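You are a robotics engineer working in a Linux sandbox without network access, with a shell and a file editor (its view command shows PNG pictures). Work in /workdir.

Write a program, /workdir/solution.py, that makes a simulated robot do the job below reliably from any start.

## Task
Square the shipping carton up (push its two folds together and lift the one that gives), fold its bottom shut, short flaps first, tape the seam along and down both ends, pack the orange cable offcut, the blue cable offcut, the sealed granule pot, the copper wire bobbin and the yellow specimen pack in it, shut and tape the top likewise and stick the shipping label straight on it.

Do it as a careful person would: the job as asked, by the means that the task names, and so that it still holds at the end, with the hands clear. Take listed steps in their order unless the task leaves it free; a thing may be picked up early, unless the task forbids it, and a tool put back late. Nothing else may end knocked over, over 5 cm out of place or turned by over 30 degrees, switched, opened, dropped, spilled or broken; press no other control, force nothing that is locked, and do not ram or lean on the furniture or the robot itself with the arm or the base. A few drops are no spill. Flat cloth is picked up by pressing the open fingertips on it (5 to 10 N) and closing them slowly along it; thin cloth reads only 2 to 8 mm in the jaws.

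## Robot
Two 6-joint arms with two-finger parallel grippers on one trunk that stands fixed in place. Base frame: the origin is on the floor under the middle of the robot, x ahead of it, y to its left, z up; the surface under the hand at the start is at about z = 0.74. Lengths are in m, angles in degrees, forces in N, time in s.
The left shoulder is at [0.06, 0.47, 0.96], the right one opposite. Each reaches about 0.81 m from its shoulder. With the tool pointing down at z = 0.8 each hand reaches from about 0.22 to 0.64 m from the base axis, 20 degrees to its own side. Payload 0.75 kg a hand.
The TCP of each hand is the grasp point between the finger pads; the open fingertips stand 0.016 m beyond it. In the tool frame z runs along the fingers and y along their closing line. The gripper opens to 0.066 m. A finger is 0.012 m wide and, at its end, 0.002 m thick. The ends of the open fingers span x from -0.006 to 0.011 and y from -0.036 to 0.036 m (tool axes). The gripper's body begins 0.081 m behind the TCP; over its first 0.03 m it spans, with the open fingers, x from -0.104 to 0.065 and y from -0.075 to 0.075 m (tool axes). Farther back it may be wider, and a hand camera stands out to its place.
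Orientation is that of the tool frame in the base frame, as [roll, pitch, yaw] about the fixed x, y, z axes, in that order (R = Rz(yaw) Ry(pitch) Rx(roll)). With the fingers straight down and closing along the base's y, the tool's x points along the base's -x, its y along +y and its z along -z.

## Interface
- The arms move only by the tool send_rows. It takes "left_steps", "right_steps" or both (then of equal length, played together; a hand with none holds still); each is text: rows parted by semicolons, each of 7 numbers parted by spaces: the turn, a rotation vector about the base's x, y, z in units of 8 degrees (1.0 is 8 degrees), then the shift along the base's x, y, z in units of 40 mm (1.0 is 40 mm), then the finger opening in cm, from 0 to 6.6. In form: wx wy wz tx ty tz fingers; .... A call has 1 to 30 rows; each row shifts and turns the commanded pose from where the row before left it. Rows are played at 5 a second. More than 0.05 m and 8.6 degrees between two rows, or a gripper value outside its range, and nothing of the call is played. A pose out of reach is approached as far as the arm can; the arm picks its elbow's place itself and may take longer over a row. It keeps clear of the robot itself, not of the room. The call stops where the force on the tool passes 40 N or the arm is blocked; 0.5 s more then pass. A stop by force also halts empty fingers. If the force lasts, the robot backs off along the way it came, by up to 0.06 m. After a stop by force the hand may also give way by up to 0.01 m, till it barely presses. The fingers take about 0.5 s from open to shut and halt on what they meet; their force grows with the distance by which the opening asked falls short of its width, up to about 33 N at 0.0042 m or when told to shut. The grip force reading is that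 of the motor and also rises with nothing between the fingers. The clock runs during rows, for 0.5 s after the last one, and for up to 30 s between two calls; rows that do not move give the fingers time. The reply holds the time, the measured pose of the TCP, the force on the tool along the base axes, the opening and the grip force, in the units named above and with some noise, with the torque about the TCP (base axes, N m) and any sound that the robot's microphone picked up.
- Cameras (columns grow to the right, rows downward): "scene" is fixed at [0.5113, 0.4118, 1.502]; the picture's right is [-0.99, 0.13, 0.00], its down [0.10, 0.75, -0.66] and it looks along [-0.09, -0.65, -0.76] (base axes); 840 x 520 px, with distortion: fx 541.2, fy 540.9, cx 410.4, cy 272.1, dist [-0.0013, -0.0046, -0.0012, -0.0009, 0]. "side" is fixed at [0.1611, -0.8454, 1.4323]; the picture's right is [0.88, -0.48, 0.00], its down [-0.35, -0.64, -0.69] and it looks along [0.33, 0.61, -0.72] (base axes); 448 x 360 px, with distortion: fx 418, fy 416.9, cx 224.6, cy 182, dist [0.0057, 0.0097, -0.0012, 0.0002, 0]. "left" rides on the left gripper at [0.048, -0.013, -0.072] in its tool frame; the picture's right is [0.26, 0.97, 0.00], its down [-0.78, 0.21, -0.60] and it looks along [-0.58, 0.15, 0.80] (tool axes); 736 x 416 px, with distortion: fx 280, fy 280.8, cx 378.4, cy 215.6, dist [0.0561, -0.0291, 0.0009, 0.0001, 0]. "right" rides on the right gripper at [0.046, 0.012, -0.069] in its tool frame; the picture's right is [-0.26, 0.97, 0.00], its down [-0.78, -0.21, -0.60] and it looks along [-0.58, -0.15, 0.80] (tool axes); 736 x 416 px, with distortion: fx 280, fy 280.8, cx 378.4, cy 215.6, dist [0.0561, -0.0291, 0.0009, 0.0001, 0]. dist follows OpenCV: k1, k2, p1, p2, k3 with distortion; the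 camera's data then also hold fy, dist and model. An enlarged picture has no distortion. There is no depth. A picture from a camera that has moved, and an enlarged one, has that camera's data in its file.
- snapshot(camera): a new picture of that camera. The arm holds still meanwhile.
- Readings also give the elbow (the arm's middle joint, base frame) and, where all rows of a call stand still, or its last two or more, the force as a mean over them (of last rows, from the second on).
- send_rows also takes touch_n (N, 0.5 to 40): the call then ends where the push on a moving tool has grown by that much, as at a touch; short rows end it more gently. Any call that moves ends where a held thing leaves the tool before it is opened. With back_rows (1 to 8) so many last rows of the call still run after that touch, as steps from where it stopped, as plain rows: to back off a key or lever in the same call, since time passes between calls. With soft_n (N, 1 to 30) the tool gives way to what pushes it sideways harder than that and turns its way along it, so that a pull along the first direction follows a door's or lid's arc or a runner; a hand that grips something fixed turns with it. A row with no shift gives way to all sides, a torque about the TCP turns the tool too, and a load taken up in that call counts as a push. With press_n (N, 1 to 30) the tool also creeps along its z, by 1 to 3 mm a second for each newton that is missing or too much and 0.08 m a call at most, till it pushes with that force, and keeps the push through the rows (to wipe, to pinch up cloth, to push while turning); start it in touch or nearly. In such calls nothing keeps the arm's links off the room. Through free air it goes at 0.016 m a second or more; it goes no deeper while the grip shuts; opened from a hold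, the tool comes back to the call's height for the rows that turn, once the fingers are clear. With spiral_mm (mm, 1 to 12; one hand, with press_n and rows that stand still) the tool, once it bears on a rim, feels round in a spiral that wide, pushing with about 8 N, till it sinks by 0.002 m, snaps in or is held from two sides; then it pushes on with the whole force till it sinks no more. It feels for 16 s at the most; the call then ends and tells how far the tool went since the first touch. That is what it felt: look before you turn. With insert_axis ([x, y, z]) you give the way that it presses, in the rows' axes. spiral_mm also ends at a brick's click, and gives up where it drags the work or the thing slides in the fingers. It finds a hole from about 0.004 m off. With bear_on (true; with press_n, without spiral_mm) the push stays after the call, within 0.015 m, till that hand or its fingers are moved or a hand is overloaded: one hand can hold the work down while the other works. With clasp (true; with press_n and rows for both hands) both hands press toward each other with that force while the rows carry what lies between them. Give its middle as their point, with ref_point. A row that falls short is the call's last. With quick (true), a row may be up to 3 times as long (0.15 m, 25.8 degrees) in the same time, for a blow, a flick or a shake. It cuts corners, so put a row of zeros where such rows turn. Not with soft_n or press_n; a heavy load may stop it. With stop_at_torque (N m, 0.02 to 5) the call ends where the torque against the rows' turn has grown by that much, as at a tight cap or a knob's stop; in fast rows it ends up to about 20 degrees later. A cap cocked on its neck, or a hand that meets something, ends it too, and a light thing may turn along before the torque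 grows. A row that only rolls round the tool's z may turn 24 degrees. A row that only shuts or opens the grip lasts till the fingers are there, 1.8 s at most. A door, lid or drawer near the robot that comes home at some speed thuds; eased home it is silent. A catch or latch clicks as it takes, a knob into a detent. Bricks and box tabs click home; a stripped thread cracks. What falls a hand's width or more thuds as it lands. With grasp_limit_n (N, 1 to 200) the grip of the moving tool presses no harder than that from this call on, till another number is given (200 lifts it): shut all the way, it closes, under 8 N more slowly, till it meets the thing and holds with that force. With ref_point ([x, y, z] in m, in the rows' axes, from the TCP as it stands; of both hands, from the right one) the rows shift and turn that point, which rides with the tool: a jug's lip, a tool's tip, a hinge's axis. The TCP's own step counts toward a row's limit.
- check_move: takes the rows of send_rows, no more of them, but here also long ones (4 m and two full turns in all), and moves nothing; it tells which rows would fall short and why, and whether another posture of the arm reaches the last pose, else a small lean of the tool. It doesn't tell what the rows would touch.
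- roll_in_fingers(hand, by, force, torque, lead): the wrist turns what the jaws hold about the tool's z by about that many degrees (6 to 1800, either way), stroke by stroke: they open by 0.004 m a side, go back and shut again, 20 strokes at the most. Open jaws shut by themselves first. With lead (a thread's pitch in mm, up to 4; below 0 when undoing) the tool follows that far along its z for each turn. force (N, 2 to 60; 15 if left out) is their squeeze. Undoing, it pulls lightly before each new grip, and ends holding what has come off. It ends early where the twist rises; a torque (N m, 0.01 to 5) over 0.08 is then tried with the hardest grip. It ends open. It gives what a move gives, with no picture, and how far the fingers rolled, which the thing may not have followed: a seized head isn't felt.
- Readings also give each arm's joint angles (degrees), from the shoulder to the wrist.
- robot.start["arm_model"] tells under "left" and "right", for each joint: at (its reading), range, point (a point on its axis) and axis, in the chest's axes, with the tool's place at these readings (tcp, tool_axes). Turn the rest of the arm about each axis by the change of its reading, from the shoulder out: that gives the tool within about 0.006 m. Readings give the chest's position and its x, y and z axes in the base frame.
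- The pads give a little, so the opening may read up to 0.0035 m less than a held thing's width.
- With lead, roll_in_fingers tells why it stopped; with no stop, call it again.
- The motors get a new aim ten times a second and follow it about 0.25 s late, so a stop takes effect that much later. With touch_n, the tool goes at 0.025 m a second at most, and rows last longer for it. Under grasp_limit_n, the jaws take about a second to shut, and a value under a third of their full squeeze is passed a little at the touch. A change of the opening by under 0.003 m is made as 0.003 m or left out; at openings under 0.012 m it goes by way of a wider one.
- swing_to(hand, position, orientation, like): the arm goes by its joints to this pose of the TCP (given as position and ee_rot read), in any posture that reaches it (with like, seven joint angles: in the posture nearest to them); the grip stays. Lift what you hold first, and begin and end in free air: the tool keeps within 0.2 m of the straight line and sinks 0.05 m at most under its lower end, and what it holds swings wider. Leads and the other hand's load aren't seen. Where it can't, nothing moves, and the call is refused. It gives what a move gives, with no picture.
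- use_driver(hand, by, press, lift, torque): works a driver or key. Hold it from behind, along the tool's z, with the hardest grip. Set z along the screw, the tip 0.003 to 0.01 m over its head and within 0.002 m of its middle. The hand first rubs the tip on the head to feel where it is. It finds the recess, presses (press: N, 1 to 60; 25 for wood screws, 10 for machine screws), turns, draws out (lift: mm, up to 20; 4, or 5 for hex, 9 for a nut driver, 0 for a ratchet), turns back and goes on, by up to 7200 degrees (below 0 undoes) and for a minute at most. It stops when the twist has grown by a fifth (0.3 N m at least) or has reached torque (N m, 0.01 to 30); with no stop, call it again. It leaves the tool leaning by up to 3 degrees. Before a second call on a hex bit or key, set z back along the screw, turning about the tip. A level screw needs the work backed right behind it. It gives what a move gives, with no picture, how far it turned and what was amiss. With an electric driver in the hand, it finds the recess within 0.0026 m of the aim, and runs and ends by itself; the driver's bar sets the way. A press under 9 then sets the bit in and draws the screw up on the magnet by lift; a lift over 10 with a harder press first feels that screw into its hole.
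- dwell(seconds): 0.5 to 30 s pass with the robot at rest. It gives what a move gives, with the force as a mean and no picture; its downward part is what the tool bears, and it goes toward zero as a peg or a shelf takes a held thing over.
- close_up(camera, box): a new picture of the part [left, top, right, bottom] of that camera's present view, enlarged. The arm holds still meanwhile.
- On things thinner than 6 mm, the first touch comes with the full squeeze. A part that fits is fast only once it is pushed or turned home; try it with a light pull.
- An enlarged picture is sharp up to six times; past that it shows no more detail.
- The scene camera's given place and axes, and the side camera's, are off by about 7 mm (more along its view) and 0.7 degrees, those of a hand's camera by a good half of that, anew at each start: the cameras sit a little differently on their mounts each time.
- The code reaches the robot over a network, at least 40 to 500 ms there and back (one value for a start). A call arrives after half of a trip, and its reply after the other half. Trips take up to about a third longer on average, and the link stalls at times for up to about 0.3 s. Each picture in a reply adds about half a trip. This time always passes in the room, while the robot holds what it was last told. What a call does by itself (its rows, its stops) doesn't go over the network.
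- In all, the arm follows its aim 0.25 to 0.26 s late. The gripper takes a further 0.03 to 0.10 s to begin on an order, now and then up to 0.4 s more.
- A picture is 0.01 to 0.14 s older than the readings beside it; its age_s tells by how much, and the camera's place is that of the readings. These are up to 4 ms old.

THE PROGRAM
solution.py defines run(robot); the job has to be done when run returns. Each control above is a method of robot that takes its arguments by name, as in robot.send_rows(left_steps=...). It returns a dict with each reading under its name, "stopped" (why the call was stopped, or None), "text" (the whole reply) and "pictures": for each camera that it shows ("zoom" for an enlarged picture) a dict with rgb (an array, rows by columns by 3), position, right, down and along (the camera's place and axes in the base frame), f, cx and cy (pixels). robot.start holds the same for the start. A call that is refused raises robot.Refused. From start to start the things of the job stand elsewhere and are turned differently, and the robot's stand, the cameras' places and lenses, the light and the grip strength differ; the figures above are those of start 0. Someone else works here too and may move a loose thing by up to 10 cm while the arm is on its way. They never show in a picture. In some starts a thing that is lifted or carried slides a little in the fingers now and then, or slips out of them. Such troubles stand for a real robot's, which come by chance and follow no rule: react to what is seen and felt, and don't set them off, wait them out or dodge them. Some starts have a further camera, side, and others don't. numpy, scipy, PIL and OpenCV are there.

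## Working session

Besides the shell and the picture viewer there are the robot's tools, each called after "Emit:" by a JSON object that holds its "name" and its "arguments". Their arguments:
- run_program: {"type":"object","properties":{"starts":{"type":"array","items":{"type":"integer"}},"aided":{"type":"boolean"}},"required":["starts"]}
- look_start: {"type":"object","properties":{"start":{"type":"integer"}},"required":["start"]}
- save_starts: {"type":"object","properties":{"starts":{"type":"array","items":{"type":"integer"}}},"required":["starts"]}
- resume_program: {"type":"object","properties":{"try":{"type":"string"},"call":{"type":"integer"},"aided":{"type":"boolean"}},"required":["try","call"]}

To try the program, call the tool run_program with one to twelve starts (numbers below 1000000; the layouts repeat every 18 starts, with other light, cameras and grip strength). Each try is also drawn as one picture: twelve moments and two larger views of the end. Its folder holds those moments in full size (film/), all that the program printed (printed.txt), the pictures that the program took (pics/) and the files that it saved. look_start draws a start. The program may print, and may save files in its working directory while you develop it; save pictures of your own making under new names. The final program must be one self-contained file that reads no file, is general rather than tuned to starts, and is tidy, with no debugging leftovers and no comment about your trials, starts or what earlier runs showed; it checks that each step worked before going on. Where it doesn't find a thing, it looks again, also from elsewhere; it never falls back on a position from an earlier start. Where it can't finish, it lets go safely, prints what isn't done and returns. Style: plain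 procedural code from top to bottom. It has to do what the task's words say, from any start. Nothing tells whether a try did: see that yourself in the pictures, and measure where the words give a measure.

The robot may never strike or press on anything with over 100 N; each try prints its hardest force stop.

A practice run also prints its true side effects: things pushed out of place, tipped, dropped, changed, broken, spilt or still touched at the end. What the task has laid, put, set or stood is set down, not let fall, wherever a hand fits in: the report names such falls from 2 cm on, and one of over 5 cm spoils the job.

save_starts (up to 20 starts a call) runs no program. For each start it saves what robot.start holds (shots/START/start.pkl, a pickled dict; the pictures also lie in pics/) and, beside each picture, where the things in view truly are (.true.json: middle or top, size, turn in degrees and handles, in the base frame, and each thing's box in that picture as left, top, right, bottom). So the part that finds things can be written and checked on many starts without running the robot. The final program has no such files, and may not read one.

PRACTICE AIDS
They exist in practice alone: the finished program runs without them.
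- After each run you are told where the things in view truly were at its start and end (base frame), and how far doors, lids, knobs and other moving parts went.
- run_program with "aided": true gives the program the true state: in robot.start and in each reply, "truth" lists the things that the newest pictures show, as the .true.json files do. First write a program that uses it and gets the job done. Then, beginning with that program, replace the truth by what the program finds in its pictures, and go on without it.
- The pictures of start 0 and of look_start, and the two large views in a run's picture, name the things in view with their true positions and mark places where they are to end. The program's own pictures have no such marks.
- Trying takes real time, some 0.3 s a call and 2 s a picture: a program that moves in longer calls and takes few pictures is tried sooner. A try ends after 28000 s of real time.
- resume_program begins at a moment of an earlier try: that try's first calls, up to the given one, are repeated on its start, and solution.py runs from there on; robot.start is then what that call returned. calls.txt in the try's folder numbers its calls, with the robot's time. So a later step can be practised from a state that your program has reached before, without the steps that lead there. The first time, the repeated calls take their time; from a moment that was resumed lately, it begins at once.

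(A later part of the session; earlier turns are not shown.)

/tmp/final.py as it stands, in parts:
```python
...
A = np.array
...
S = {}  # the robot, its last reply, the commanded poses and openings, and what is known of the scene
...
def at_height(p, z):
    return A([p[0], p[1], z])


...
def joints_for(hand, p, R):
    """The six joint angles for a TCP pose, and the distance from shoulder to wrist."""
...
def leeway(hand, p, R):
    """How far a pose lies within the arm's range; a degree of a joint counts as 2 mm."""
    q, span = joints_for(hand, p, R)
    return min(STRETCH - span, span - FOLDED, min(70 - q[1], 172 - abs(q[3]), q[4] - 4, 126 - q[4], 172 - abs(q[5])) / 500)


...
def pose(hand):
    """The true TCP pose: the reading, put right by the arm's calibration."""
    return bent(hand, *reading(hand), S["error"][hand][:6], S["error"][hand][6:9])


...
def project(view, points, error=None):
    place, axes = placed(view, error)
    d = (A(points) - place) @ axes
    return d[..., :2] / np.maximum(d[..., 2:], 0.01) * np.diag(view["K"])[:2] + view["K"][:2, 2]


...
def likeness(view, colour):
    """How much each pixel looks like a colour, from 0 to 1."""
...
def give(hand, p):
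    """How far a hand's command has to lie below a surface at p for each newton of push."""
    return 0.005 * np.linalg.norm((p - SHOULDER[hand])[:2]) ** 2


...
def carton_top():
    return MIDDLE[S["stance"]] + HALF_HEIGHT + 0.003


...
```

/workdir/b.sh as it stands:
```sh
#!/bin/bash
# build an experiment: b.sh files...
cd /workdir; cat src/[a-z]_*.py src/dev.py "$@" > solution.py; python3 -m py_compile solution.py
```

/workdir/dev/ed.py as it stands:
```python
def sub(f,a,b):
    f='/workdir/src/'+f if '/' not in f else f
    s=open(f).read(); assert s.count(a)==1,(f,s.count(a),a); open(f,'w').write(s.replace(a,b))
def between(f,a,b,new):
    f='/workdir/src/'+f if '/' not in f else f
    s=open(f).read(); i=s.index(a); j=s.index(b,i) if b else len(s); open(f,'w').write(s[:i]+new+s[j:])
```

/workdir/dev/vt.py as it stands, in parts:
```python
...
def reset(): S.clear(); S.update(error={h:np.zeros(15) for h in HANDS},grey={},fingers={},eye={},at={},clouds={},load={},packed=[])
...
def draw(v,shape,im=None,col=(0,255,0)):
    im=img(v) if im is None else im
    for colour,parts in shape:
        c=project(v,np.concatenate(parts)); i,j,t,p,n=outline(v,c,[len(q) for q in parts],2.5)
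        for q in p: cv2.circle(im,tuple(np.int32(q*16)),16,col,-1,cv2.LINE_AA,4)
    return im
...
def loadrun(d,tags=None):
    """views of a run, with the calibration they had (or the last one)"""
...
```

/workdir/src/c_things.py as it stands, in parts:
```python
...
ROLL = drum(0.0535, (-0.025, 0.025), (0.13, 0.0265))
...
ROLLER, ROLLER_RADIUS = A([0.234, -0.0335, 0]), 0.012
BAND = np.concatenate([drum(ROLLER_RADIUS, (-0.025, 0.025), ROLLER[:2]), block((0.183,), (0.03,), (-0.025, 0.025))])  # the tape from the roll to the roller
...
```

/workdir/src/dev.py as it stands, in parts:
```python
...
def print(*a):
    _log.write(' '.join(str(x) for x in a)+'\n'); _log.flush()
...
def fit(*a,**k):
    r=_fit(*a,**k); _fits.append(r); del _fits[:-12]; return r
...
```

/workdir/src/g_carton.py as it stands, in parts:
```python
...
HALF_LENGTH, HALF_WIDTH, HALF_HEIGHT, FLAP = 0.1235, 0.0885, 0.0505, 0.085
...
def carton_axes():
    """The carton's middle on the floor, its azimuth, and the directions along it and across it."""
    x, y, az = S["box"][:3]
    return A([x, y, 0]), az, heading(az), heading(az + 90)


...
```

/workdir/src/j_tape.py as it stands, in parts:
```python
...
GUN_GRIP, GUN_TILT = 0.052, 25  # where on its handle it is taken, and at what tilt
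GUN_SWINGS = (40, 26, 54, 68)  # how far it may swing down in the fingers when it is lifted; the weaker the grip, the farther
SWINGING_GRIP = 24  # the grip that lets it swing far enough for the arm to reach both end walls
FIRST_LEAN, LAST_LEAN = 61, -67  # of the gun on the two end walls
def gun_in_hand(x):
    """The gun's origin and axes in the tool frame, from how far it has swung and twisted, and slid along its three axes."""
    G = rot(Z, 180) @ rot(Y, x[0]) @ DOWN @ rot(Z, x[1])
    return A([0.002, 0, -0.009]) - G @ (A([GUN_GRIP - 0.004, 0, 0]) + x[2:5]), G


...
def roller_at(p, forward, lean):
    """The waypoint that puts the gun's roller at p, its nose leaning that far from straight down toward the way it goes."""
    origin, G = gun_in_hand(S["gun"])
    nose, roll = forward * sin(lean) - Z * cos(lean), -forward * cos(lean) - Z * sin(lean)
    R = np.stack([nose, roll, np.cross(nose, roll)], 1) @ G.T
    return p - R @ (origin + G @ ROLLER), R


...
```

Emit:
{"name": "resume_program", "arguments": {"try": "089_start6", "call": 165, "aided": true}}

```text
start 6: the program ran to its end; ended at 574 s after 60 calls; force stops 0; side effects: none; picture: runs/092_start6/film.png
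truly, at the start (base frame, m): shipping carton middle [0.44, -0.115, 0.742], turned -90.0 degrees; orange cable offcut middle [0.373, 0.044, 0.754], turned 6.0 degrees; shipping carton inside top [0.395, -0.115, 0.828], turned -90.0 degrees; blue cable offcut middle [0.484, 0.292, 0.752], turned 167.0 degrees; sealed granule pot middle [0.31, 0.147, 0.76], turned -115.0 degrees; copper wire bobbin middle [0.416, 0.216, 0.758], turned 125.0 degrees; yellow specimen pack middle [0.455, 0.121, 0.754], turned -104.0 degrees; shipping label middle [0.56, 0.1, 0.815], turned -90.0 degrees; label feeder middle [0.586, 0.1, 0.777], turned -90.0 degrees; shipping carton left bottom flap middle [0.35, -0.08, 0.749], turned to 0.0 degrees (shut 90.0, open 0.0); shipping carton front bottom flap middle [0.346, -0.115, 0.742], turned to 0.0 degrees (shut 90.0, open 0.0); shipping carton left wall middle [0.44, -0.08, 0.749], turned to 2.0 degrees (shut 90.0, open 0.0); shipping carton back bottom flap middle [0.346, -0.285, 0.752], turned to 0.0 degrees (shut 90.0, open 0.0); shipping carton right bottom flap middle [0.35, -0.32, 0.745], turned to -0.0 degrees (shut 90.0, open 0.0); shipping carton back wall middle [0.44, -0.285, 0.752], turned to 178.0 degrees (shut 90.0, open 0.0); shipping carton left top flap middle [0.53, -0.08, 0.749], turned to 0.0 degrees (shut 90.0, open 0.0)
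truly, at the end (base frame, m): shipping carton middle [0.304, -0.22, 0.876], turned -47.0 degrees; orange cable offcut middle [0.398, 0.395, 0.754], turned -24.0 degrees; shipping carton inside top [0.367, -0.16, 0.921], turned -47.0 degrees; blue cable offcut middle [0.484, 0.292, 0.752], turned 167.0 degrees; sealed granule pot middle [0.357, 0.328, 0.76], turned -115.0 degrees; copper wire bobbin middle [0.416, 0.216, 0.758], turned 125.0 degrees; yellow specimen pack middle [0.333, 0.229, 0.754], turned -14.0 degrees; shipping label middle [0.56, 0.1, 0.815], turned -90.0 degrees; red tape gun middle [0.46, -0.528, 0.769], turned 11.0 degrees; shipping carton right top flap middle [0.451, -0.248, 0.787], turned to 0.0 degrees (shut 90.0, open 0.0); shipping carton right wall middle [0.451, -0.248, 0.876], turned to 90.2 degrees (shut 90.0, open 0.0); shipping carton left bottom flap middle [0.313, -0.102, 0.925], turned to 87.7 degrees (shut 90.0, open 0.0); shipping carton back bottom flap middle [0.405, -0.123, 0.954], turned to 52.3 degrees (shut 90.0, open 0.0); shipping carton front top flap middle [0.305, -0.219, 0.783], turned to 0.7 degrees (shut 90.0, open 0.0); shipping carton front bottom flap middle [0.329, -0.196, 0.953], turned to 52.5 degrees (shut 90.0, open 0.0); shipping carton right bottom flap middle [0.421, -0.217, 0.923], turned to 90.7 degrees (shut 90.0, open 0.0)
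truly, parts that move: shipping carton left bottom flap turns from 90 (shut) to 0 (open) degrees: 0 at the start, 0 to 87.7 on the way, 87.7 at the end; shipping carton front bottom flap turns from 90 (shut) to 0 (open) degrees: 0 at the start, 0 to 52.5 on the way, 52.5 at the end; shipping carton left wall turns from 90 (shut) to 0 (open) degrees: 2 at the start, 2 to 90.2 on the way, 90.2 at the end; shipping carton back bottom flap turns from 90 (shut) to 0 (open) degrees: 0 at the start, 0 to 52.3 on the way, 52.3 at the end; shipping carton right bottom flap turns from 90 (shut) to 0 (open) degrees: -0 at the start, -0 to 90.7 on the way, 90.7 at the end; shipping carton back wall turns from 90 (shut) to 0 (open) degrees: 178 at the start, 89.8 to 178 on the way, 89.8 at the end; shipping carton left top flap turns from 90 (shut) to 0 (open) degrees: 0 at the start, 0 to 0 on the way, -0 at the end; shipping carton right wall turns from 90 (shut) to 0 (open) degrees: 90.2 at the start, 90.2 to 90.2 on the way, 90.2 at the end
```

```bash
cd /workdir; cat runs/092*/log.txt | cut -c1-200; cat runs/092*/trace.txt | grep -n "take_gun" | cut -c1-160
```

```text
resumed 089_start6 0.0003 longs
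  before grip 0.0 0.045
  after {'hold': 6, 'grasp_limit_n': 17} 16.9 0.0219
  before grip 16.5 0.0219
  after {'grasp_limit_n': 200} 31.7 0.0219
  GUN 14 44 0 -5 0 0 23/61 grip 32.9
  before grip 32.6 0.0219
  after {} 0.2 0.0448
([0.459, -0.534, 0.769], 11.0)
  before grip 0.0 0.0448
  after {'hold': 6, 'grasp_limit_n': 14} 13.2 0.022
  before grip 13.3 0.0219
  after {'grasp_limit_n': 200} 32.1 0.0219
  GUN 34 42 0 0 0 -1 18/59 grip 32.6
  before grip 32.8 0.0219
  after {} 0.0 0.0448
([0.459, -0.531, 0.769], 11.0)
  before grip 0.2 0.0448
  after {'hold': 6, 'grasp_limit_n': 11} 9.2 0.022
  before grip 9.8 0.022
  after {'grasp_limit_n': 200} 32.3 0.0219
  GUN 54 42 0 0 0 0 17/59 grip 32.8
  before grip 33.0 0.0219
  after {} 0.1 0.0448
([0.46, -0.528, 0.769], 11.0)
1:1 t392 travel:747<look_from:780<take_gun:1489 r(404 -547 939) e(-3 3 -3) F(-10 2 -3) g65.9
2:3 t399 travel:747<take_gun:1492 r(400 -560 795) e(-2 0 4) F(2 -2 3) g45.0
3:4 t400 settle:257<take_gun:1493 r(401 -561 792) e(-1 -2 0) F(1 0 4) g45.0
4:5 t401 touch:247<take_gun:1494 r(405 -560 786) e(1 1 -1) F(-7 2 4) g45.0
5:6 t404 touch:247<take_gun:1494 r(423 -556 746) e(1 2 0) F(-6 1 4) g45.0
6:7 t407 grip:237<grip:1973<take_gun:1495 r(425 -556 747) e(3 1 0) F(-5 1 4) g21.9
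7:8 t411 take_gun:1496 r(422 -554 838) e(-2 3 -10) F(9 -2 -9) g21.9
8:9 t414 take_gun:1497 r(423 -556 918) e(-1 1 -10) F(1 2 -12) g21.9
9:10 t415 grip:237<grip:1973<take_gun:1498 r(424 -557 919) e(-1 1 -9) F(2 2 -11) g21.9
16:21 t455 travel:747<look_from:780<take_gun:1489 r(410 -552 942) e(5 -3 1) F(-11 2 -3) g65.7
17:23 t462 travel:747<take_gun:1492 r(402 -562 795) e(-1 1 4) F(2 -2 4) g44.8
18:24 t463 settle:257<take_gun:1493 r(403 -565 793) e(0 -2 1) F(2 -1 2) g44.8
19:25 t464 touch:247<take_gun:1494 r(405 -564 787) e(-1 0 -1) F(-7 3 4) g44.8
20:26 t467 touch:247<take_gun:1494 r(422 -561 746) e(-2 0 -2) F(-7 1 4) g44.8
21:27 t471 grip:237<grip:1973<take_gun:1495 r(424 -561 746) e(0 0 -2) F(-5 2 4) g22.0
22:28 t475 take_gun:1496 r(423 -559 840) e(-3 1 -9) F(9 -4 -7) g21.9
23:29 t477 take_gun:1497 r(423 -561 918) e(-3 0 -11) F(0 0 -11) g21.9
24:30 t479 grip:237<grip:1973<take_gun:1498 r(424 -561 918) e(-3 0 -10) F(2 1 -8) g21.9
31:41 t517 travel:747<look_from:780<take_gun:1489 r(407 -551 941) e(1 -2 -1) F(-10 2 -2) g65.7
32:43 t524 travel:747<take_gun:1492 r(400 -560 794) e(-2 0 2) F(2 -2 4) g44.8
33:44 t525 settle:257<take_gun:1493 r(403 -561 792) e(0 -1 0) F(2 0 4) g44.8
34:45 t526 touch:247<take_gun:1494 r(405 -559 787) e(0 2 0) F(-6 2 4) g44.8
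35:46 t529 touch:247<take_gun:1494 r(423 -557 746) e(0 0 -1) F(-7 2 5) g44.8
36:47 t533 grip:237<grip:1973<take_gun:1495 r(426 -557 746) e(2 0 -1) F(-4 1 5) g22.0
37:48 t537 take_gun:1496 r(421 -556 840) e(-4 0 -8) F(9 -3 -10) g22.0
38:49 t539 take_gun:1497 r(424 -559 916) e(-2 -2 -12) F(0 -1 -12) g22.0
39:50 t541 grip:237<grip:1973<take_gun:1498 r(425 -558 917) e(-1 -2 -11) F(0 0 -9) g21.9
```

```bash
cd /workdir; cat dev/gun2.py; ls runs/092_start6/pics | head -30; cat dev/vt.py
```

```text
def true_gun():
    for cam in('side','left','scene','right'):
        if truth('red tape gun') is None: snap(cam)
    t=truth('red tape gun'); p,R=pose('right'); R=R@rot(Z,180)
    h=R.T@(A(t['handles'][0])-p); d=R.T@(A(t['centre'])-A(t['handles'][0]))
    a=np.degrees(np.arctan2(d[2],-d[0])); s=np.degrees(np.arcsin(d[1]/np.linalg.norm(d)))-10.3
    o,G=gun_in_hand(A([a,s,0,0,0])); return np.r_[a,s,G.T@(o-rot(Z,180)@h)]
WHERE=True
def where(cmd):
    c,a,e,n=carton_axes(); Q=rot(Z,a); p,R=pose('right'); h,G=gun_in_hand(S['gun']); top=at_height(c,carton_top())
    txt='  cmd %d %d %d | est %s F %s'%(cmd[0]*1e3,cmd[1]*1e3,cmd[2],f3((p+R@(h+G@ROLLER)-top)@Q),f3(A(S['reply']['right_contact_force'])@Q,1))
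    if WHERE and 'truth' in S['robot'].start:
        x=true_gun(); h,G=gun_in_hand(x); t=truth('shipping carton')
        if t is None: snap('scene'); t=truth('shipping carton')
        a=t['yaw']; Q=rot(Z,a); tc=A(t['centre']); tc=tc+Q[:,1]*0.0865*np.sign((c-tc)@Q[:,1]); u=R@G[:,0]
        txt+=' | true %s phi %d a %d tw %d box %s %d'%(f3((p+R@(h+G@ROLLER)-at_height(tc,top[2]))@Q),np.degrees(np.arctan2(-u@heading(a),-u[2])),x[0],x[1],f3(tc[:2]),a)
    print(txt)
def mark2(t): pass
def tape_pics():
    c,a,e,n=carton_axes(); top=at_height(c,carton_top()); S['tag']='tape'
    look_from('left',*vantage('left',around(top-e*0.1,0.06)+Z*(top[2]-TABLE-0.04),a,35)); look_from('right',*vantage('right',around(top+e*0.1,0.06)+Z*(top[2]-TABLE-0.04),a+180,35))
DBG=False
def dbg(way,lag,sq):
    if DBG: snap('scene'); t=truth('shipping carton inside top'); print('   c',f3(way[0][:3]),f3(way[0][3:],1),'lag %d sq %d'%(lag*1e3,sq*1e3),t and (f3(t['centre']),t['yaw'],t.get('tilt')))
def inside():
    c,a,e,n=carton_axes(); S['tag']='inside'; look_from('right',*vantage('right',around(c,0.09),-90 if abs(a+90)<20 else a,82))
    print('   IN',*['%s(%s)'%(k.split()[-1][:3],f3(A(t['centre']-c-Z*TABLE)@rot(Z,a))) for k in ITEMS for t in [truth(k)] if t and np.linalg.norm((t['centre']-c)[:2])<0.14]); carton()
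203_right.json
203_right.png
216_left.json
216_left.png
223_scene.json
223_scene.png
225_right.json
225_right.png
238_left.json
238_left.png
245_scene.json
245_scene.png
247_right.json
247_right.png
260_left.json
260_left.png
267_scene.json
267_scene.png
# offline test bench for the vision code
import sys,pickle,glob,os,json,time; sys.path.insert(0,'/workdir')
import lib
for _f in sorted(glob.glob('/workdir/src/[a-y]_*.py')): exec(compile(open(_f).read(),_f,'exec'))
np.set_printoptions(precision=2,suppress=True,linewidth=200)
def reset(): S.clear(); S.update(error={h:np.zeros(15) for h in HANDS},grey={},fingers={},eye={},at={},clouds={},load={},packed=[])
def img(v): return np.clip(v['rgb']*160,0,255).astype(np.uint8)[:,:,::-1].copy()
def draw(v,shape,im=None,col=(0,255,0)):
    im=img(v) if im is None else im
    for colour,parts in shape:
        c=project(v,np.concatenate(parts)); i,j,t,p,n=outline(v,c,[len(q) for q in parts],2.5)
        for q in p: cv2.circle(im,tuple(np.int32(q*16)),16,col,-1,cv2.LINE_AA,4)
    return im
def topview(v,x0,x1,y0,y1,z,res):
    g=np.stack(np.meshgrid(np.arange(y1,y0,-res),np.arange(x1,x0,-res)),-1)[...,::-1]; P=np.concatenate([g,np.full(g.shape[:2]+(1,),z)],-1)
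    return cv2.remap(img(v),np.float32(project(v,P)),None,cv2.INTER_CUBIC)
def load44(s):
    reset(); d=f'/workdir/runs/044_start{s}'; T=[t for t in pickle.load(open(d+'/truth.pkl','rb')) if t['name']=='shipping carton'][0]; V=[]
    for f,(h,r,cam,sl) in zip([f for f in sorted(glob.glob(d+'/pics/*[t].png')) if '/000' not in f],pickle.load(open(d+'/rec.pkl','rb'))):
        S['reply']=r; V.append(view_of(h,lib.loadpic(f)))
    return V,T
def loadrun(d,tags=None):
    """views of a run, with the calibration they had (or the last one)"""
    reset(); d=sorted(glob.glob('/workdir/runs/'+d+'*'))[0]; L=pickle.load(open(d+'/looks.pkl','rb')); V=[]
    fs=sorted([f for f in glob.glob(d+'/pics/*.png') if '/000' not in f and 'zoom' not in f],key=lambda s:int(os.path.basename(s).split('_')[0]))
    js=[(f,json.load(open(f[:-4]+'.json'))['position']) for f in fs]
    for l in L:
        k=[i for i,(f,p) in enumerate(js) if f.endswith(l['camera']+'.png') and np.abs(A(p)-l['at']).max()<2e-4]
        if not k: continue
        f=js.pop(k[0])[0]; S['reply']=l['reply']; S['grey'].update(l['grey']); S['error']=l['error']
        if tags and not any(t in l['tag'] for t in tags): continue
        v=view_of(l['camera'],lib.loadpic(f)); v.update(tag=l['tag'],truth={t['name']:t for t in l['reply'].get('truth',[])},extra=l['extra'],file=f,reply=l['reply']); V.append(v)
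    for h in HANDS:
        s=[v['bright'] for v in V if v['camera']==h and v['tag']=='survey']
        if s and 'finger_mask' in globals(): S['fingers'][h]=finger_mask([v for v in V if v['camera']==h and v['tag']=='survey'])
    return V
```

```bash
cd /workdir; python3 - <<'E'
import cv2,numpy as np
ims=[cv2.imread(f'runs/092_start6/pics/{n}_left.png') for n in (216,238,260)]
import glob
f=[f for f in sorted(glob.glob('runs/089_start14/pics/*left.png'))]
print(f[10:30])
cv2.imwrite('/tmp/a.png',np.vstack([np.hstack(ims[:2]),np.hstack([ims[2],cv2.imread('runs/091_start6/pics/216_left.png')])]))
E
```

```text
['runs/089_start14/pics/052_left.png', 'runs/089_start14/pics/070_left.png', 'runs/089_start14/pics/086_left.png', 'runs/089_start14/pics/088_left.png', 'runs/089_start14/pics/120_left.png', 'runs/089_start14/pics/141_left.png', 'runs/089_start14/pics/152_left.png', 'runs/089_start14/pics/171_left.png', 'runs/089_start14/pics/189_left.png', 'runs/089_start14/pics/206_left.png', 'runs/089_start14/pics/244_left.png', 'runs/089_start14/pics/247_left.png', 'runs/089_start14/pics/252_left.png', 'runs/089_start14/pics/254_left.png', 'runs/089_start14/pics/256_left.png', 'runs/089_start14/pics/271_left.png', 'runs/089_start14/pics/285_left.png', 'runs/089_start14/pics/287_left.png', 'runs/089_start14/pics/300_left.png', 'runs/089_start14/pics/321_left.png']
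```

View /tmp/a.png

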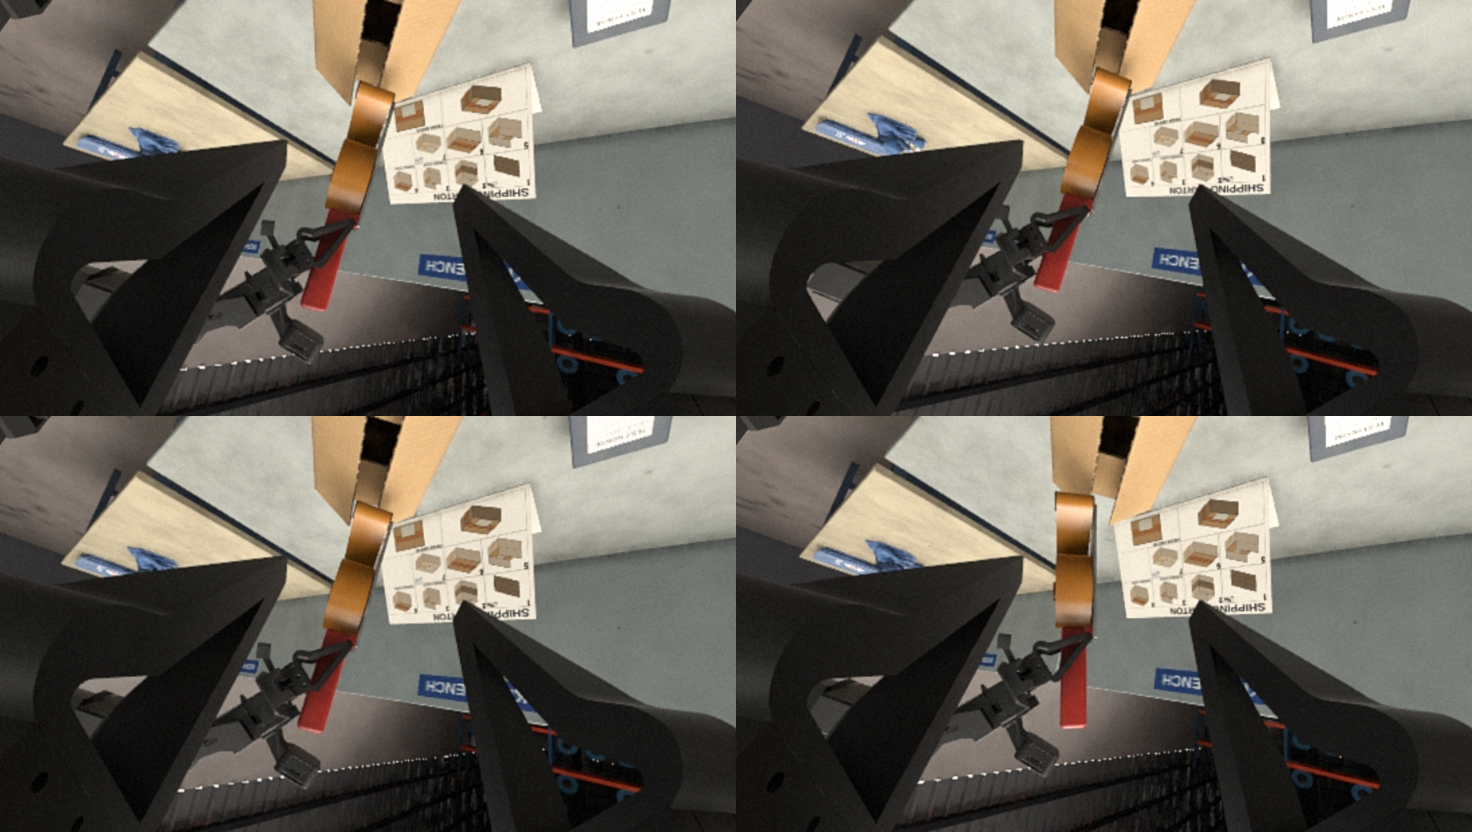

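```bash
cd /workdir; cat > dev/t_reach.py <<'E'
exec(open('dev/vt.py').read())
reset()
def path(box,stance,swing):
    S['box']=np.r_[box,0,90,90,50,50]; S['stance']=stance; S['gun']=A([swing,0,0,0,0.])
    centre, az, e, n = carton_axes()
    top, wall = at_height(centre, carton_top()), HALF_LENGTH + ROLLER_RADIUS
    def roller(along, up, lean, press=0):
        p = top + e * along + Z * up
        return roller_at(p - press * give("right", p) * (1.3 * Z + 0.3 * n), -e, lean)
    pts=[(wall+.02,-.04,FIRST_LEAN),(wall-.02,-.046,FIRST_LEAN),(wall,.04,50),(.104,.012,0,14),(-.04,.012,0,14),(-.118,.012,-5,14),(-.125,.03,-10),(-wall-.014,.015,LAST_LEAN),(-wall+.02,-.055,LAST_LEAN),(-wall-.03,-.045,-50),(-wall-.04,.08,-25)]
    return [roller(*p) for p in pts]
for stance in('bottom up','upright'):
  for x in(.35,.385):
    for swing in(25,35,42,48,54):
        P=path([x,-.17,-47],stance,swing)
        print(stance,x,swing,[int(leeway('right',*p)*1000) for p in P])
P=path([.385,-.17,-47],'upright',42)
for p in P: print(joints_for('right',*p))
E
python3 dev/t_reach.py
```

```text
bottom up 0.35 25 [71, 79, 106, 45, 18, 53, 72, 82, 79, 93, 115]
bottom up 0.35 35 [64, 73, 97, 61, 47, 69, 90, 72, 71, 86, 83]
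bottom up 0.35 42 [58, 69, 85, 76, 67, 83, 105, 53, 65, 79, 61]
bottom up 0.35 48 [53, 64, 74, 91, 84, 97, 118, 34, 59, 64, 42]
bottom up 0.35 54 [46, 58, 56, 106, 100, 112, 107, 15, 52, 45, 23]
bottom up 0.385 25 [60, 69, 94, 48, 13, 42, 61, 84, 80, 94, 109]
bottom up 0.385 35 [52, 62, 85, 63, 44, 61, 82, 74, 73, 87, 82]
bottom up 0.385 42 [45, 57, 62, 78, 65, 77, 99, 59, 66, 81, 60]
bottom up 0.385 48 [35, 51, 43, 92, 83, 93, 114, 39, 60, 67, 40]
bottom up 0.385 54 [16, 44, 24, 107, 100, 108, 98, 20, 53, 48, 21]
upright 0.35 25 [50, 56, 92, 38, 8, 47, 61, 67, 58, 77, 107]
upright 0.35 35 [45, 53, 87, 38, 15, 49, 70, 59, 53, 72, 121]
upright 0.35 42 [41, 50, 82, 49, 35, 59, 81, 52, 48, 68, 109]
upright 0.35 48 [36, 46, 77, 62, 53, 70, 93, 45, 43, 63, 90]
upright 0.35 54 [31, 42, 72, 76, 69, 83, 105, 30, 37, 57, 72]
upright 0.385 25 [41, 48, 81, 42, 0, 35, 49, 69, 60, 78, 97]
upright 0.385 35 [34, 44, 75, 42, 12, 39, 60, 61, 54, 74, 112]
upright 0.385 42 [29, 39, 69, 52, 34, 51, 74, 54, 49, 69, 108]
upright 0.385 48 [22, 34, 64, 64, 52, 65, 87, 47, 44, 64, 89]
upright 0.385 54 [14, 29, 48, 78, 69, 80, 101, 35, 39, 59, 70]
(array([-13.12,  55.48,  64.19,  71.41,  84.35, -51.85]), np.float64(0.5422356759435697))
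(array([-10.6 ,  50.23,  76.58,  73.63,  80.2 , -58.08]), np.float64(0.5099221385837275))
(array([-10.  ,  35.02,  75.59,  66.66,  79.23, -49.79]), np.float64(0.5127169123856771))
(array([ 17.84,  -2.26, 112.7 ,  38.87,  30.23, -52.3 ]), np.float64(0.38338618323085477))
(array([ 43.82,  -7.92, 118.85,  -1.69,  21.09,   2.13]), np.float64(0.35770524785466296))
(array([ 63.26,  -4.44, 114.91, -38.82,  29.86,  45.28]), np.float64(0.37430185293987794))
(array([ 68.57,  -3.24, 106.29, -40.29,  41.16,  43.54]), np.float64(0.4090299802595742))
(array([ 97.56,  42.6 ,  71.51, -74.46,  87.59,  41.85]), np.float64(0.5238902651993107))
(array([ 95.27,  45.12,  82.12, -76.72,  82.39,  54.11]), np.float64(0.4935154725213558))
(array([ 94.76,  35.23,  82.26, -68.49,  75.55,  55.86]), np.float64(0.49307669027324363))
(array([ 85.44,   9.77,  83.43, -50.5 ,  66.99,  43.56]), np.float64(0.4894600715256129))
```

```bash
cd /workdir; python3 - <<'E'
exec(open('dev/ed.py').read())
sub('j_tape.py','SWINGING_GRIP = 24  # the grip that lets it swing far enough for the arm to reach both end walls','SWINGING_GRIP = 15  # a grip so light that it swings as far as it can, which keeps the wrist bent all along the seam')
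sub('j_tape.py','GUN_SWINGS = (40, 26, 54, 68)  # how far it may swing down in the fingers when it is lifted; the weaker the grip, the farther','GUN_SWINGS = (45, 33, 57)  # how far it may swing down in the fingers when it is lifted')
E
cat > dev/t_gunfit.py <<'E'
exec(open('dev/vt.py').read())
ims=[]
for run in ['092_start6','089_start14','089_start16','089_start7']:
  V=loadrun(run); V=[v for v in V if v['tag']=='see_gun'][:2]
  for v in V:
    S['reply']=v['reply']; p,R=pose('right')
    def shape(x):
        (origin, G) = gun_in_hand(x)
        return [("tape", [p + (origin + part @ G.T) @ R.T for part in (ROLL, BAND)])]
    fits = [fit([v], shape, (swing, 0, 0, 0, 0), (8, 0.7, 0.006, 0.002, 0.004), (30, 20, 12, 8, 5, 3)) for swing in GUN_SWINGS]
    x, sd, agree = max(fits, key=lambda tried: tried[2][0, 0])
    print(run,x*[1,1,1e3,1e3,1e3],sd*[1,1,1e3,1e3,1e3],agree)
    im=draw(v,shape(x)); c=np.int32(project(v,np.concatenate(shape(x)[0][1])).mean(0)); a=max(0,c[1]-100)
    l=np.uint8(likeness(v,'tape')*255)[...,None].repeat(3,2)
    ims.append(cv2.resize(np.vstack([i[a:a+200,c[0]-45:c[0]+45] for i in(im,l)]),None,fx=2,fy=2,interpolation=cv2.INTER_CUBIC))
cv2.imwrite('/tmp/a.png',np.hstack(ims))
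E
python3 dev/t_gunfit.py
```

```text
092_start6 [44.6  -0.09 -4.6   0.29 -0.12] [1.32 0.69 3.12 1.95 3.78] [[23 61]]
092_start6 [45.  0.  0.  0.  0.] [8.  0.7 6.  2.  4. ] [[ 0 86]]
089_start14 [47.9  -0.01 -0.49  0.05 -3.25] [0.99 0.69 2.75 1.95 2.16] [[32 63]]
089_start14 [47.44 -0.03 -1.49  0.07 -2.84] [0.67 0.65 2.56 1.86 1.39] [[46 85]]
089_start16 [47.62  0.05  2.48 -0.18 -2.18] [1.21 0.69 2.99 1.95 2.64] [[23 55]]
089_start16 [53.06  0.07  1.18 -0.27  0.94] [0.93 0.67 2.56 1.89 1.8 ] [[36 78]]
089_start7 [47.33 -0.01 -1.21  0.05 -0.81] [1.15 0.69 2.58 1.95 2.39] [[29 63]]
089_start7 [47.17  0.02  0.46 -0.02 -3.58] [0.69 0.67 2.49 1.89 1.35] [[41 85]]
```

View /tmp/a.png

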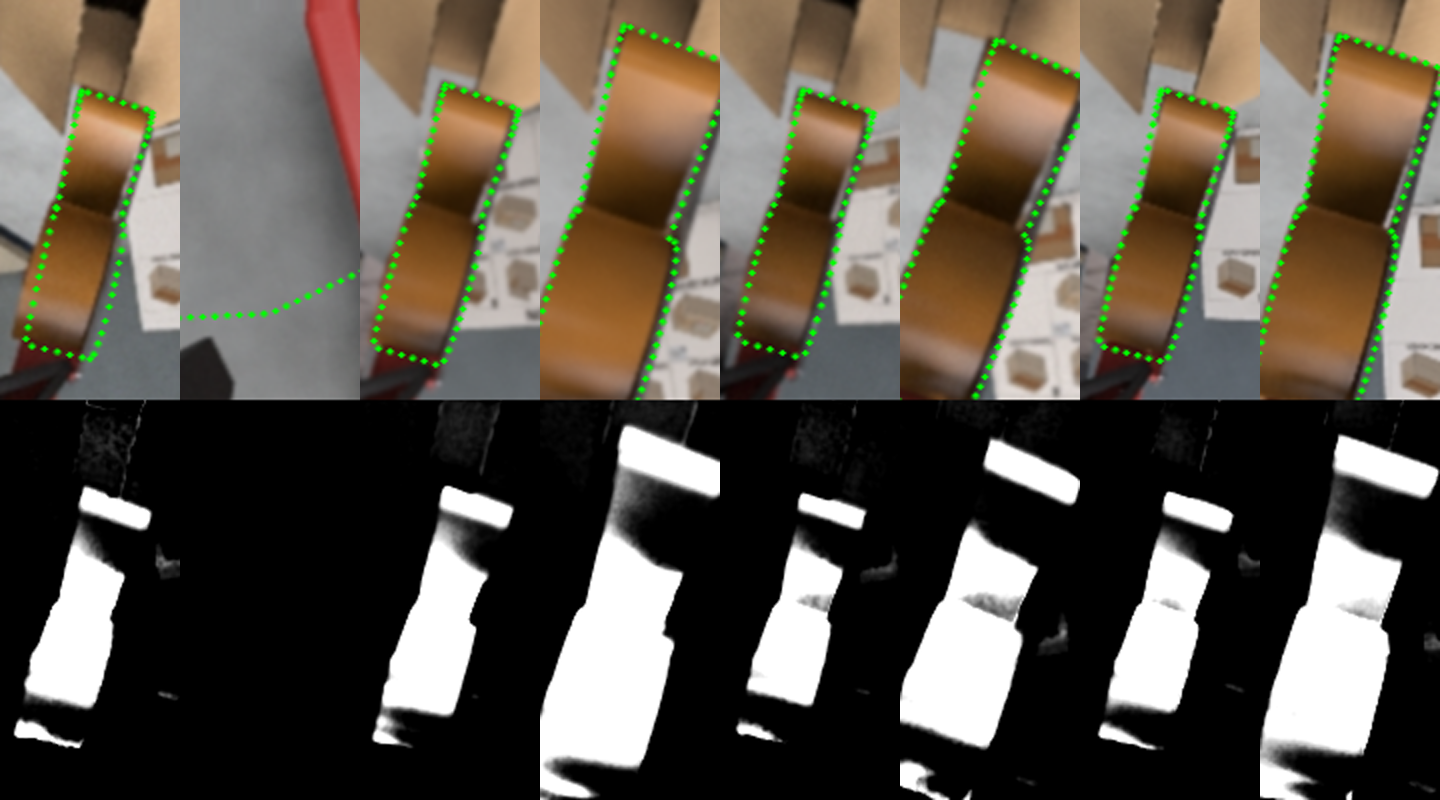

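```bash
cd /workdir; cat > dev/t_gunfit.py <<'E'
exec(open('dev/vt.py').read())
ims=[]
for run in ['092_start6','091_start6','089_start15','089_start11']:
  V=loadrun(run); V=[v for v in V if v['tag']=='see_gun' and v['camera']=='left'][:3]
  for v in V:
    S['reply']=v['reply']; p,R=pose('right')
    def shape(x):
        (origin, G) = gun_in_hand(x)
        return [("tape", [p + (origin + part @ G.T) @ R.T for part in (ROLL, BAND)])]
    for sp in [(8, 0.7, 0.006, 0.002, 0.004),(10, 0.7, 0.006, 0.002, 0.01)]:
      fits = [fit([v], shape, (swing, 0, 0, 0, 0), sp, (30, 20, 12, 8, 5, 3)) for swing in (25,)+GUN_SWINGS]
      x, sd, agree = max(fits, key=lambda tried: tried[2][0, 0])
      print(run,x*[1,1,1e3,1e3,1e3],sd*[1,1,1e3,1e3,1e3],agree,[(round(f[0][0]),f[2][0,0]) for f in fits])
    im=draw(v,shape(x)); c=np.int32(project(v,np.concatenate(shape(x)[0][1])).mean(0)); a=max(0,c[1]-100)
    ims.append(cv2.resize(im[a:a+200,c[0]-45:c[0]+45],None,fx=2,fy=2,interpolation=cv2.INTER_CUBIC))
cv2.imwrite('/tmp/a.png',np.hstack(ims))
E
python3 dev/t_gunfit.py
```

```text
092_start6 [44.6  -0.09 -4.6   0.29 -0.12] [1.32 0.69 3.12 1.95 3.78] [[23 61]] [(35, np.int64(7)), (45, np.int64(23)), (44, np.int64(22)), (45, np.int64(23))]
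092_start6 [47.46 -0.1  -5.12  0.32 -9.51] [1.18 0.69 2.79 1.94 2.85] [[39 61]] [(45, np.int64(24)), (47, np.int64(39)), (47, np.int64(37)), (48, np.int64(37))]
092_start6 [40.29 -0.01  0.05  0.02  1.16] [2.09 0.7  5.83 1.99 3.55] [[16 57]] [(40, np.int64(16)), (45, np.int64(10)), (41, np.int64(16)), (45, np.int64(10))]
092_start6 [46.91  0.01  0.04 -0.04 -8.92] [1.45 0.7  5.26 1.98 2.93] [[23 58]] [(41, np.int64(17)), (46, np.int64(22)), (43, np.int64(16)), (47, np.int64(23))]
092_start6 [41.81 -0.    0.02  0.    0.35] [1.82 0.7  5.7  1.99 3.59] [[14 57]] [(35, np.int64(4)), (45, np.int64(11)), (42, np.int64(14)), (45, np.int64(11))]
092_start6 [47.76  0.01 -0.18 -0.02 -9.65] [1.37 0.7  5.49 1.99 2.8 ] [[27 58]] [(39, np.int64(9)), (47, np.int64(23)), (46, np.int64(21)), (48, np.int64(27))]
091_start6 [30.14  0.02  0.3  -0.06 -2.18] [1.3  0.7  5.43 1.99 3.44] [[19 58]] [(29, np.int64(16)), (30, np.int64(19)), (30, np.int64(14)), (57, np.int64(0))]
091_start6 [31.74 -0.01 -0.84  0.02 -7.04] [1.45 0.7  5.   1.98 3.45] [[26 58]] [(31, np.int64(21)), (32, np.int64(26)), (31, np.int64(24)), (57, np.int64(0))]
091_start6 [34.5  -0.06 -2.7   0.2  -1.65] [1.37 0.69 3.9  1.97 3.52] [[20 57]] [(33, np.int64(12)), (34, np.int64(20)), (33, np.int64(14)), (57, np.int64(0))]
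091_start6 [35.56  0.02  0.13 -0.05 -5.99] [1.64 0.7  5.66 1.99 3.61] [[26 56]] [(35, np.int64(23)), (36, np.int64(21)), (36, np.int64(26)), (37, np.int64(25))]
089_start15 [24.88  0.05  1.78 -0.17  0.03] [1.27 0.69 2.46 1.95 3.21] [[27 53]] [(25, np.int64(27)), (26, np.int64(24)), (25, np.int64(27)), (57, np.int64(0))]
089_start15 [26.71  0.05  1.81 -0.19 -4.75] [1.71 0.69 2.55 1.95 3.8 ] [[31 58]] [(25, np.int64(27)), (27, np.int64(31)), (25, np.int64(27)), (57, np.int64(0))]
089_start15 [25.07  0.14  3.03 -0.49 -0.95] [0.76 0.67 2.4  1.86 1.62] [[38 80]] [(25, np.int64(38)), (45, np.int64(1)), (25, np.int64(38)), (57, np.int64(0))]
089_start15 [25.19  0.14  3.1  -0.46 -1.2 ] [0.8  0.67 2.4  1.86 1.71] [[38 80]] [(25, np.int64(38)), (26, np.int64(34)), (25, np.int64(38)), (57, np.int64(0))]
089_start15 [24.94  0.09  2.19 -0.29 -0.86] [0.85 0.67 2.47 1.91 2.  ] [[34 72]] [(25, np.int64(34)), (46, np.int64(1)), (25, np.int64(32)), (57, np.int64(0))]
089_start15 [25.22  0.09  2.2  -0.3  -1.55] [0.92 0.67 2.48 1.91 2.09] [[35 71]] [(25, np.int64(34)), (45, np.int64(1)), (25, np.int64(35)), (57, np.int64(0))]
089_start11 [35.   -0.04 -2.39  0.16  0.87] [1.07 0.67 2.46 1.89 2.16] [[26 66]] [(35, np.int64(26)), (36, np.int64(26)), (35, np.int64(26)), (57, np.int64(0))]
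089_start11 [35.35 -0.08 -2.3   0.21  0.31] [1.24 0.67 2.47 1.91 2.58] [[27 65]] [(33, np.int64(23)), (35, np.int64(27)), (35, np.int64(26)), (38, np.int64(22))]
```

View /tmp/a.png

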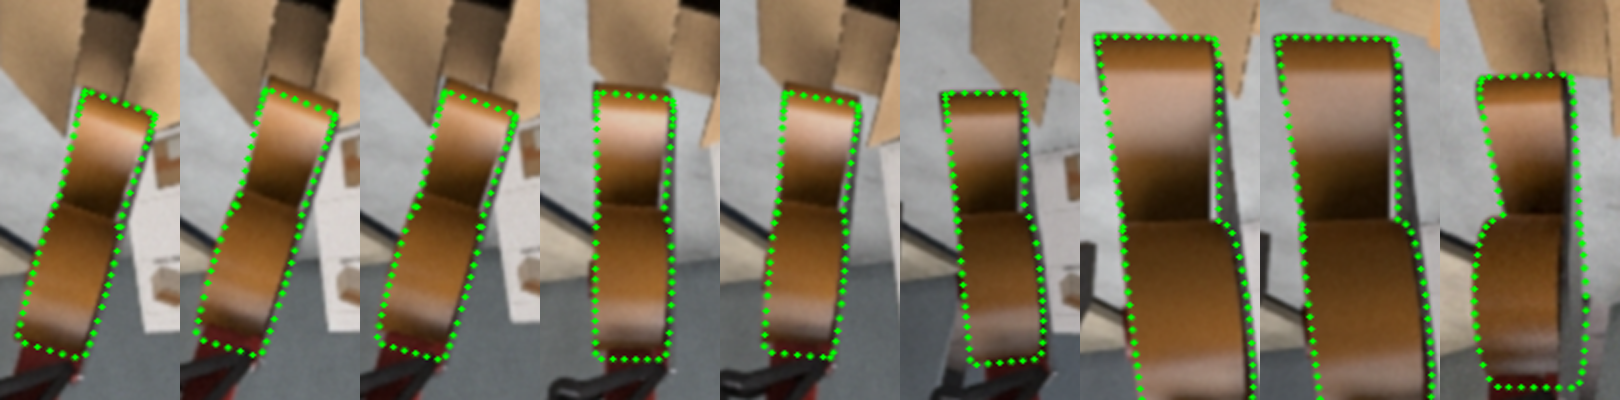

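```bash
cd /workdir; python3 - <<'E'
exec(open('dev/ed.py').read())
sub('j_tape.py','(8, 0.7, 0.006, 0.002, 0.004), (30','(8, 0.7, 0.006, 0.002, 0.008), (30')
sub('j_tape.py','GUN_SWINGS = (45, 33, 57)','GUN_SWINGS = (47, 38, 28, 57)')
E
./b.sh dev/s1.py
```

```text
(no output)
```

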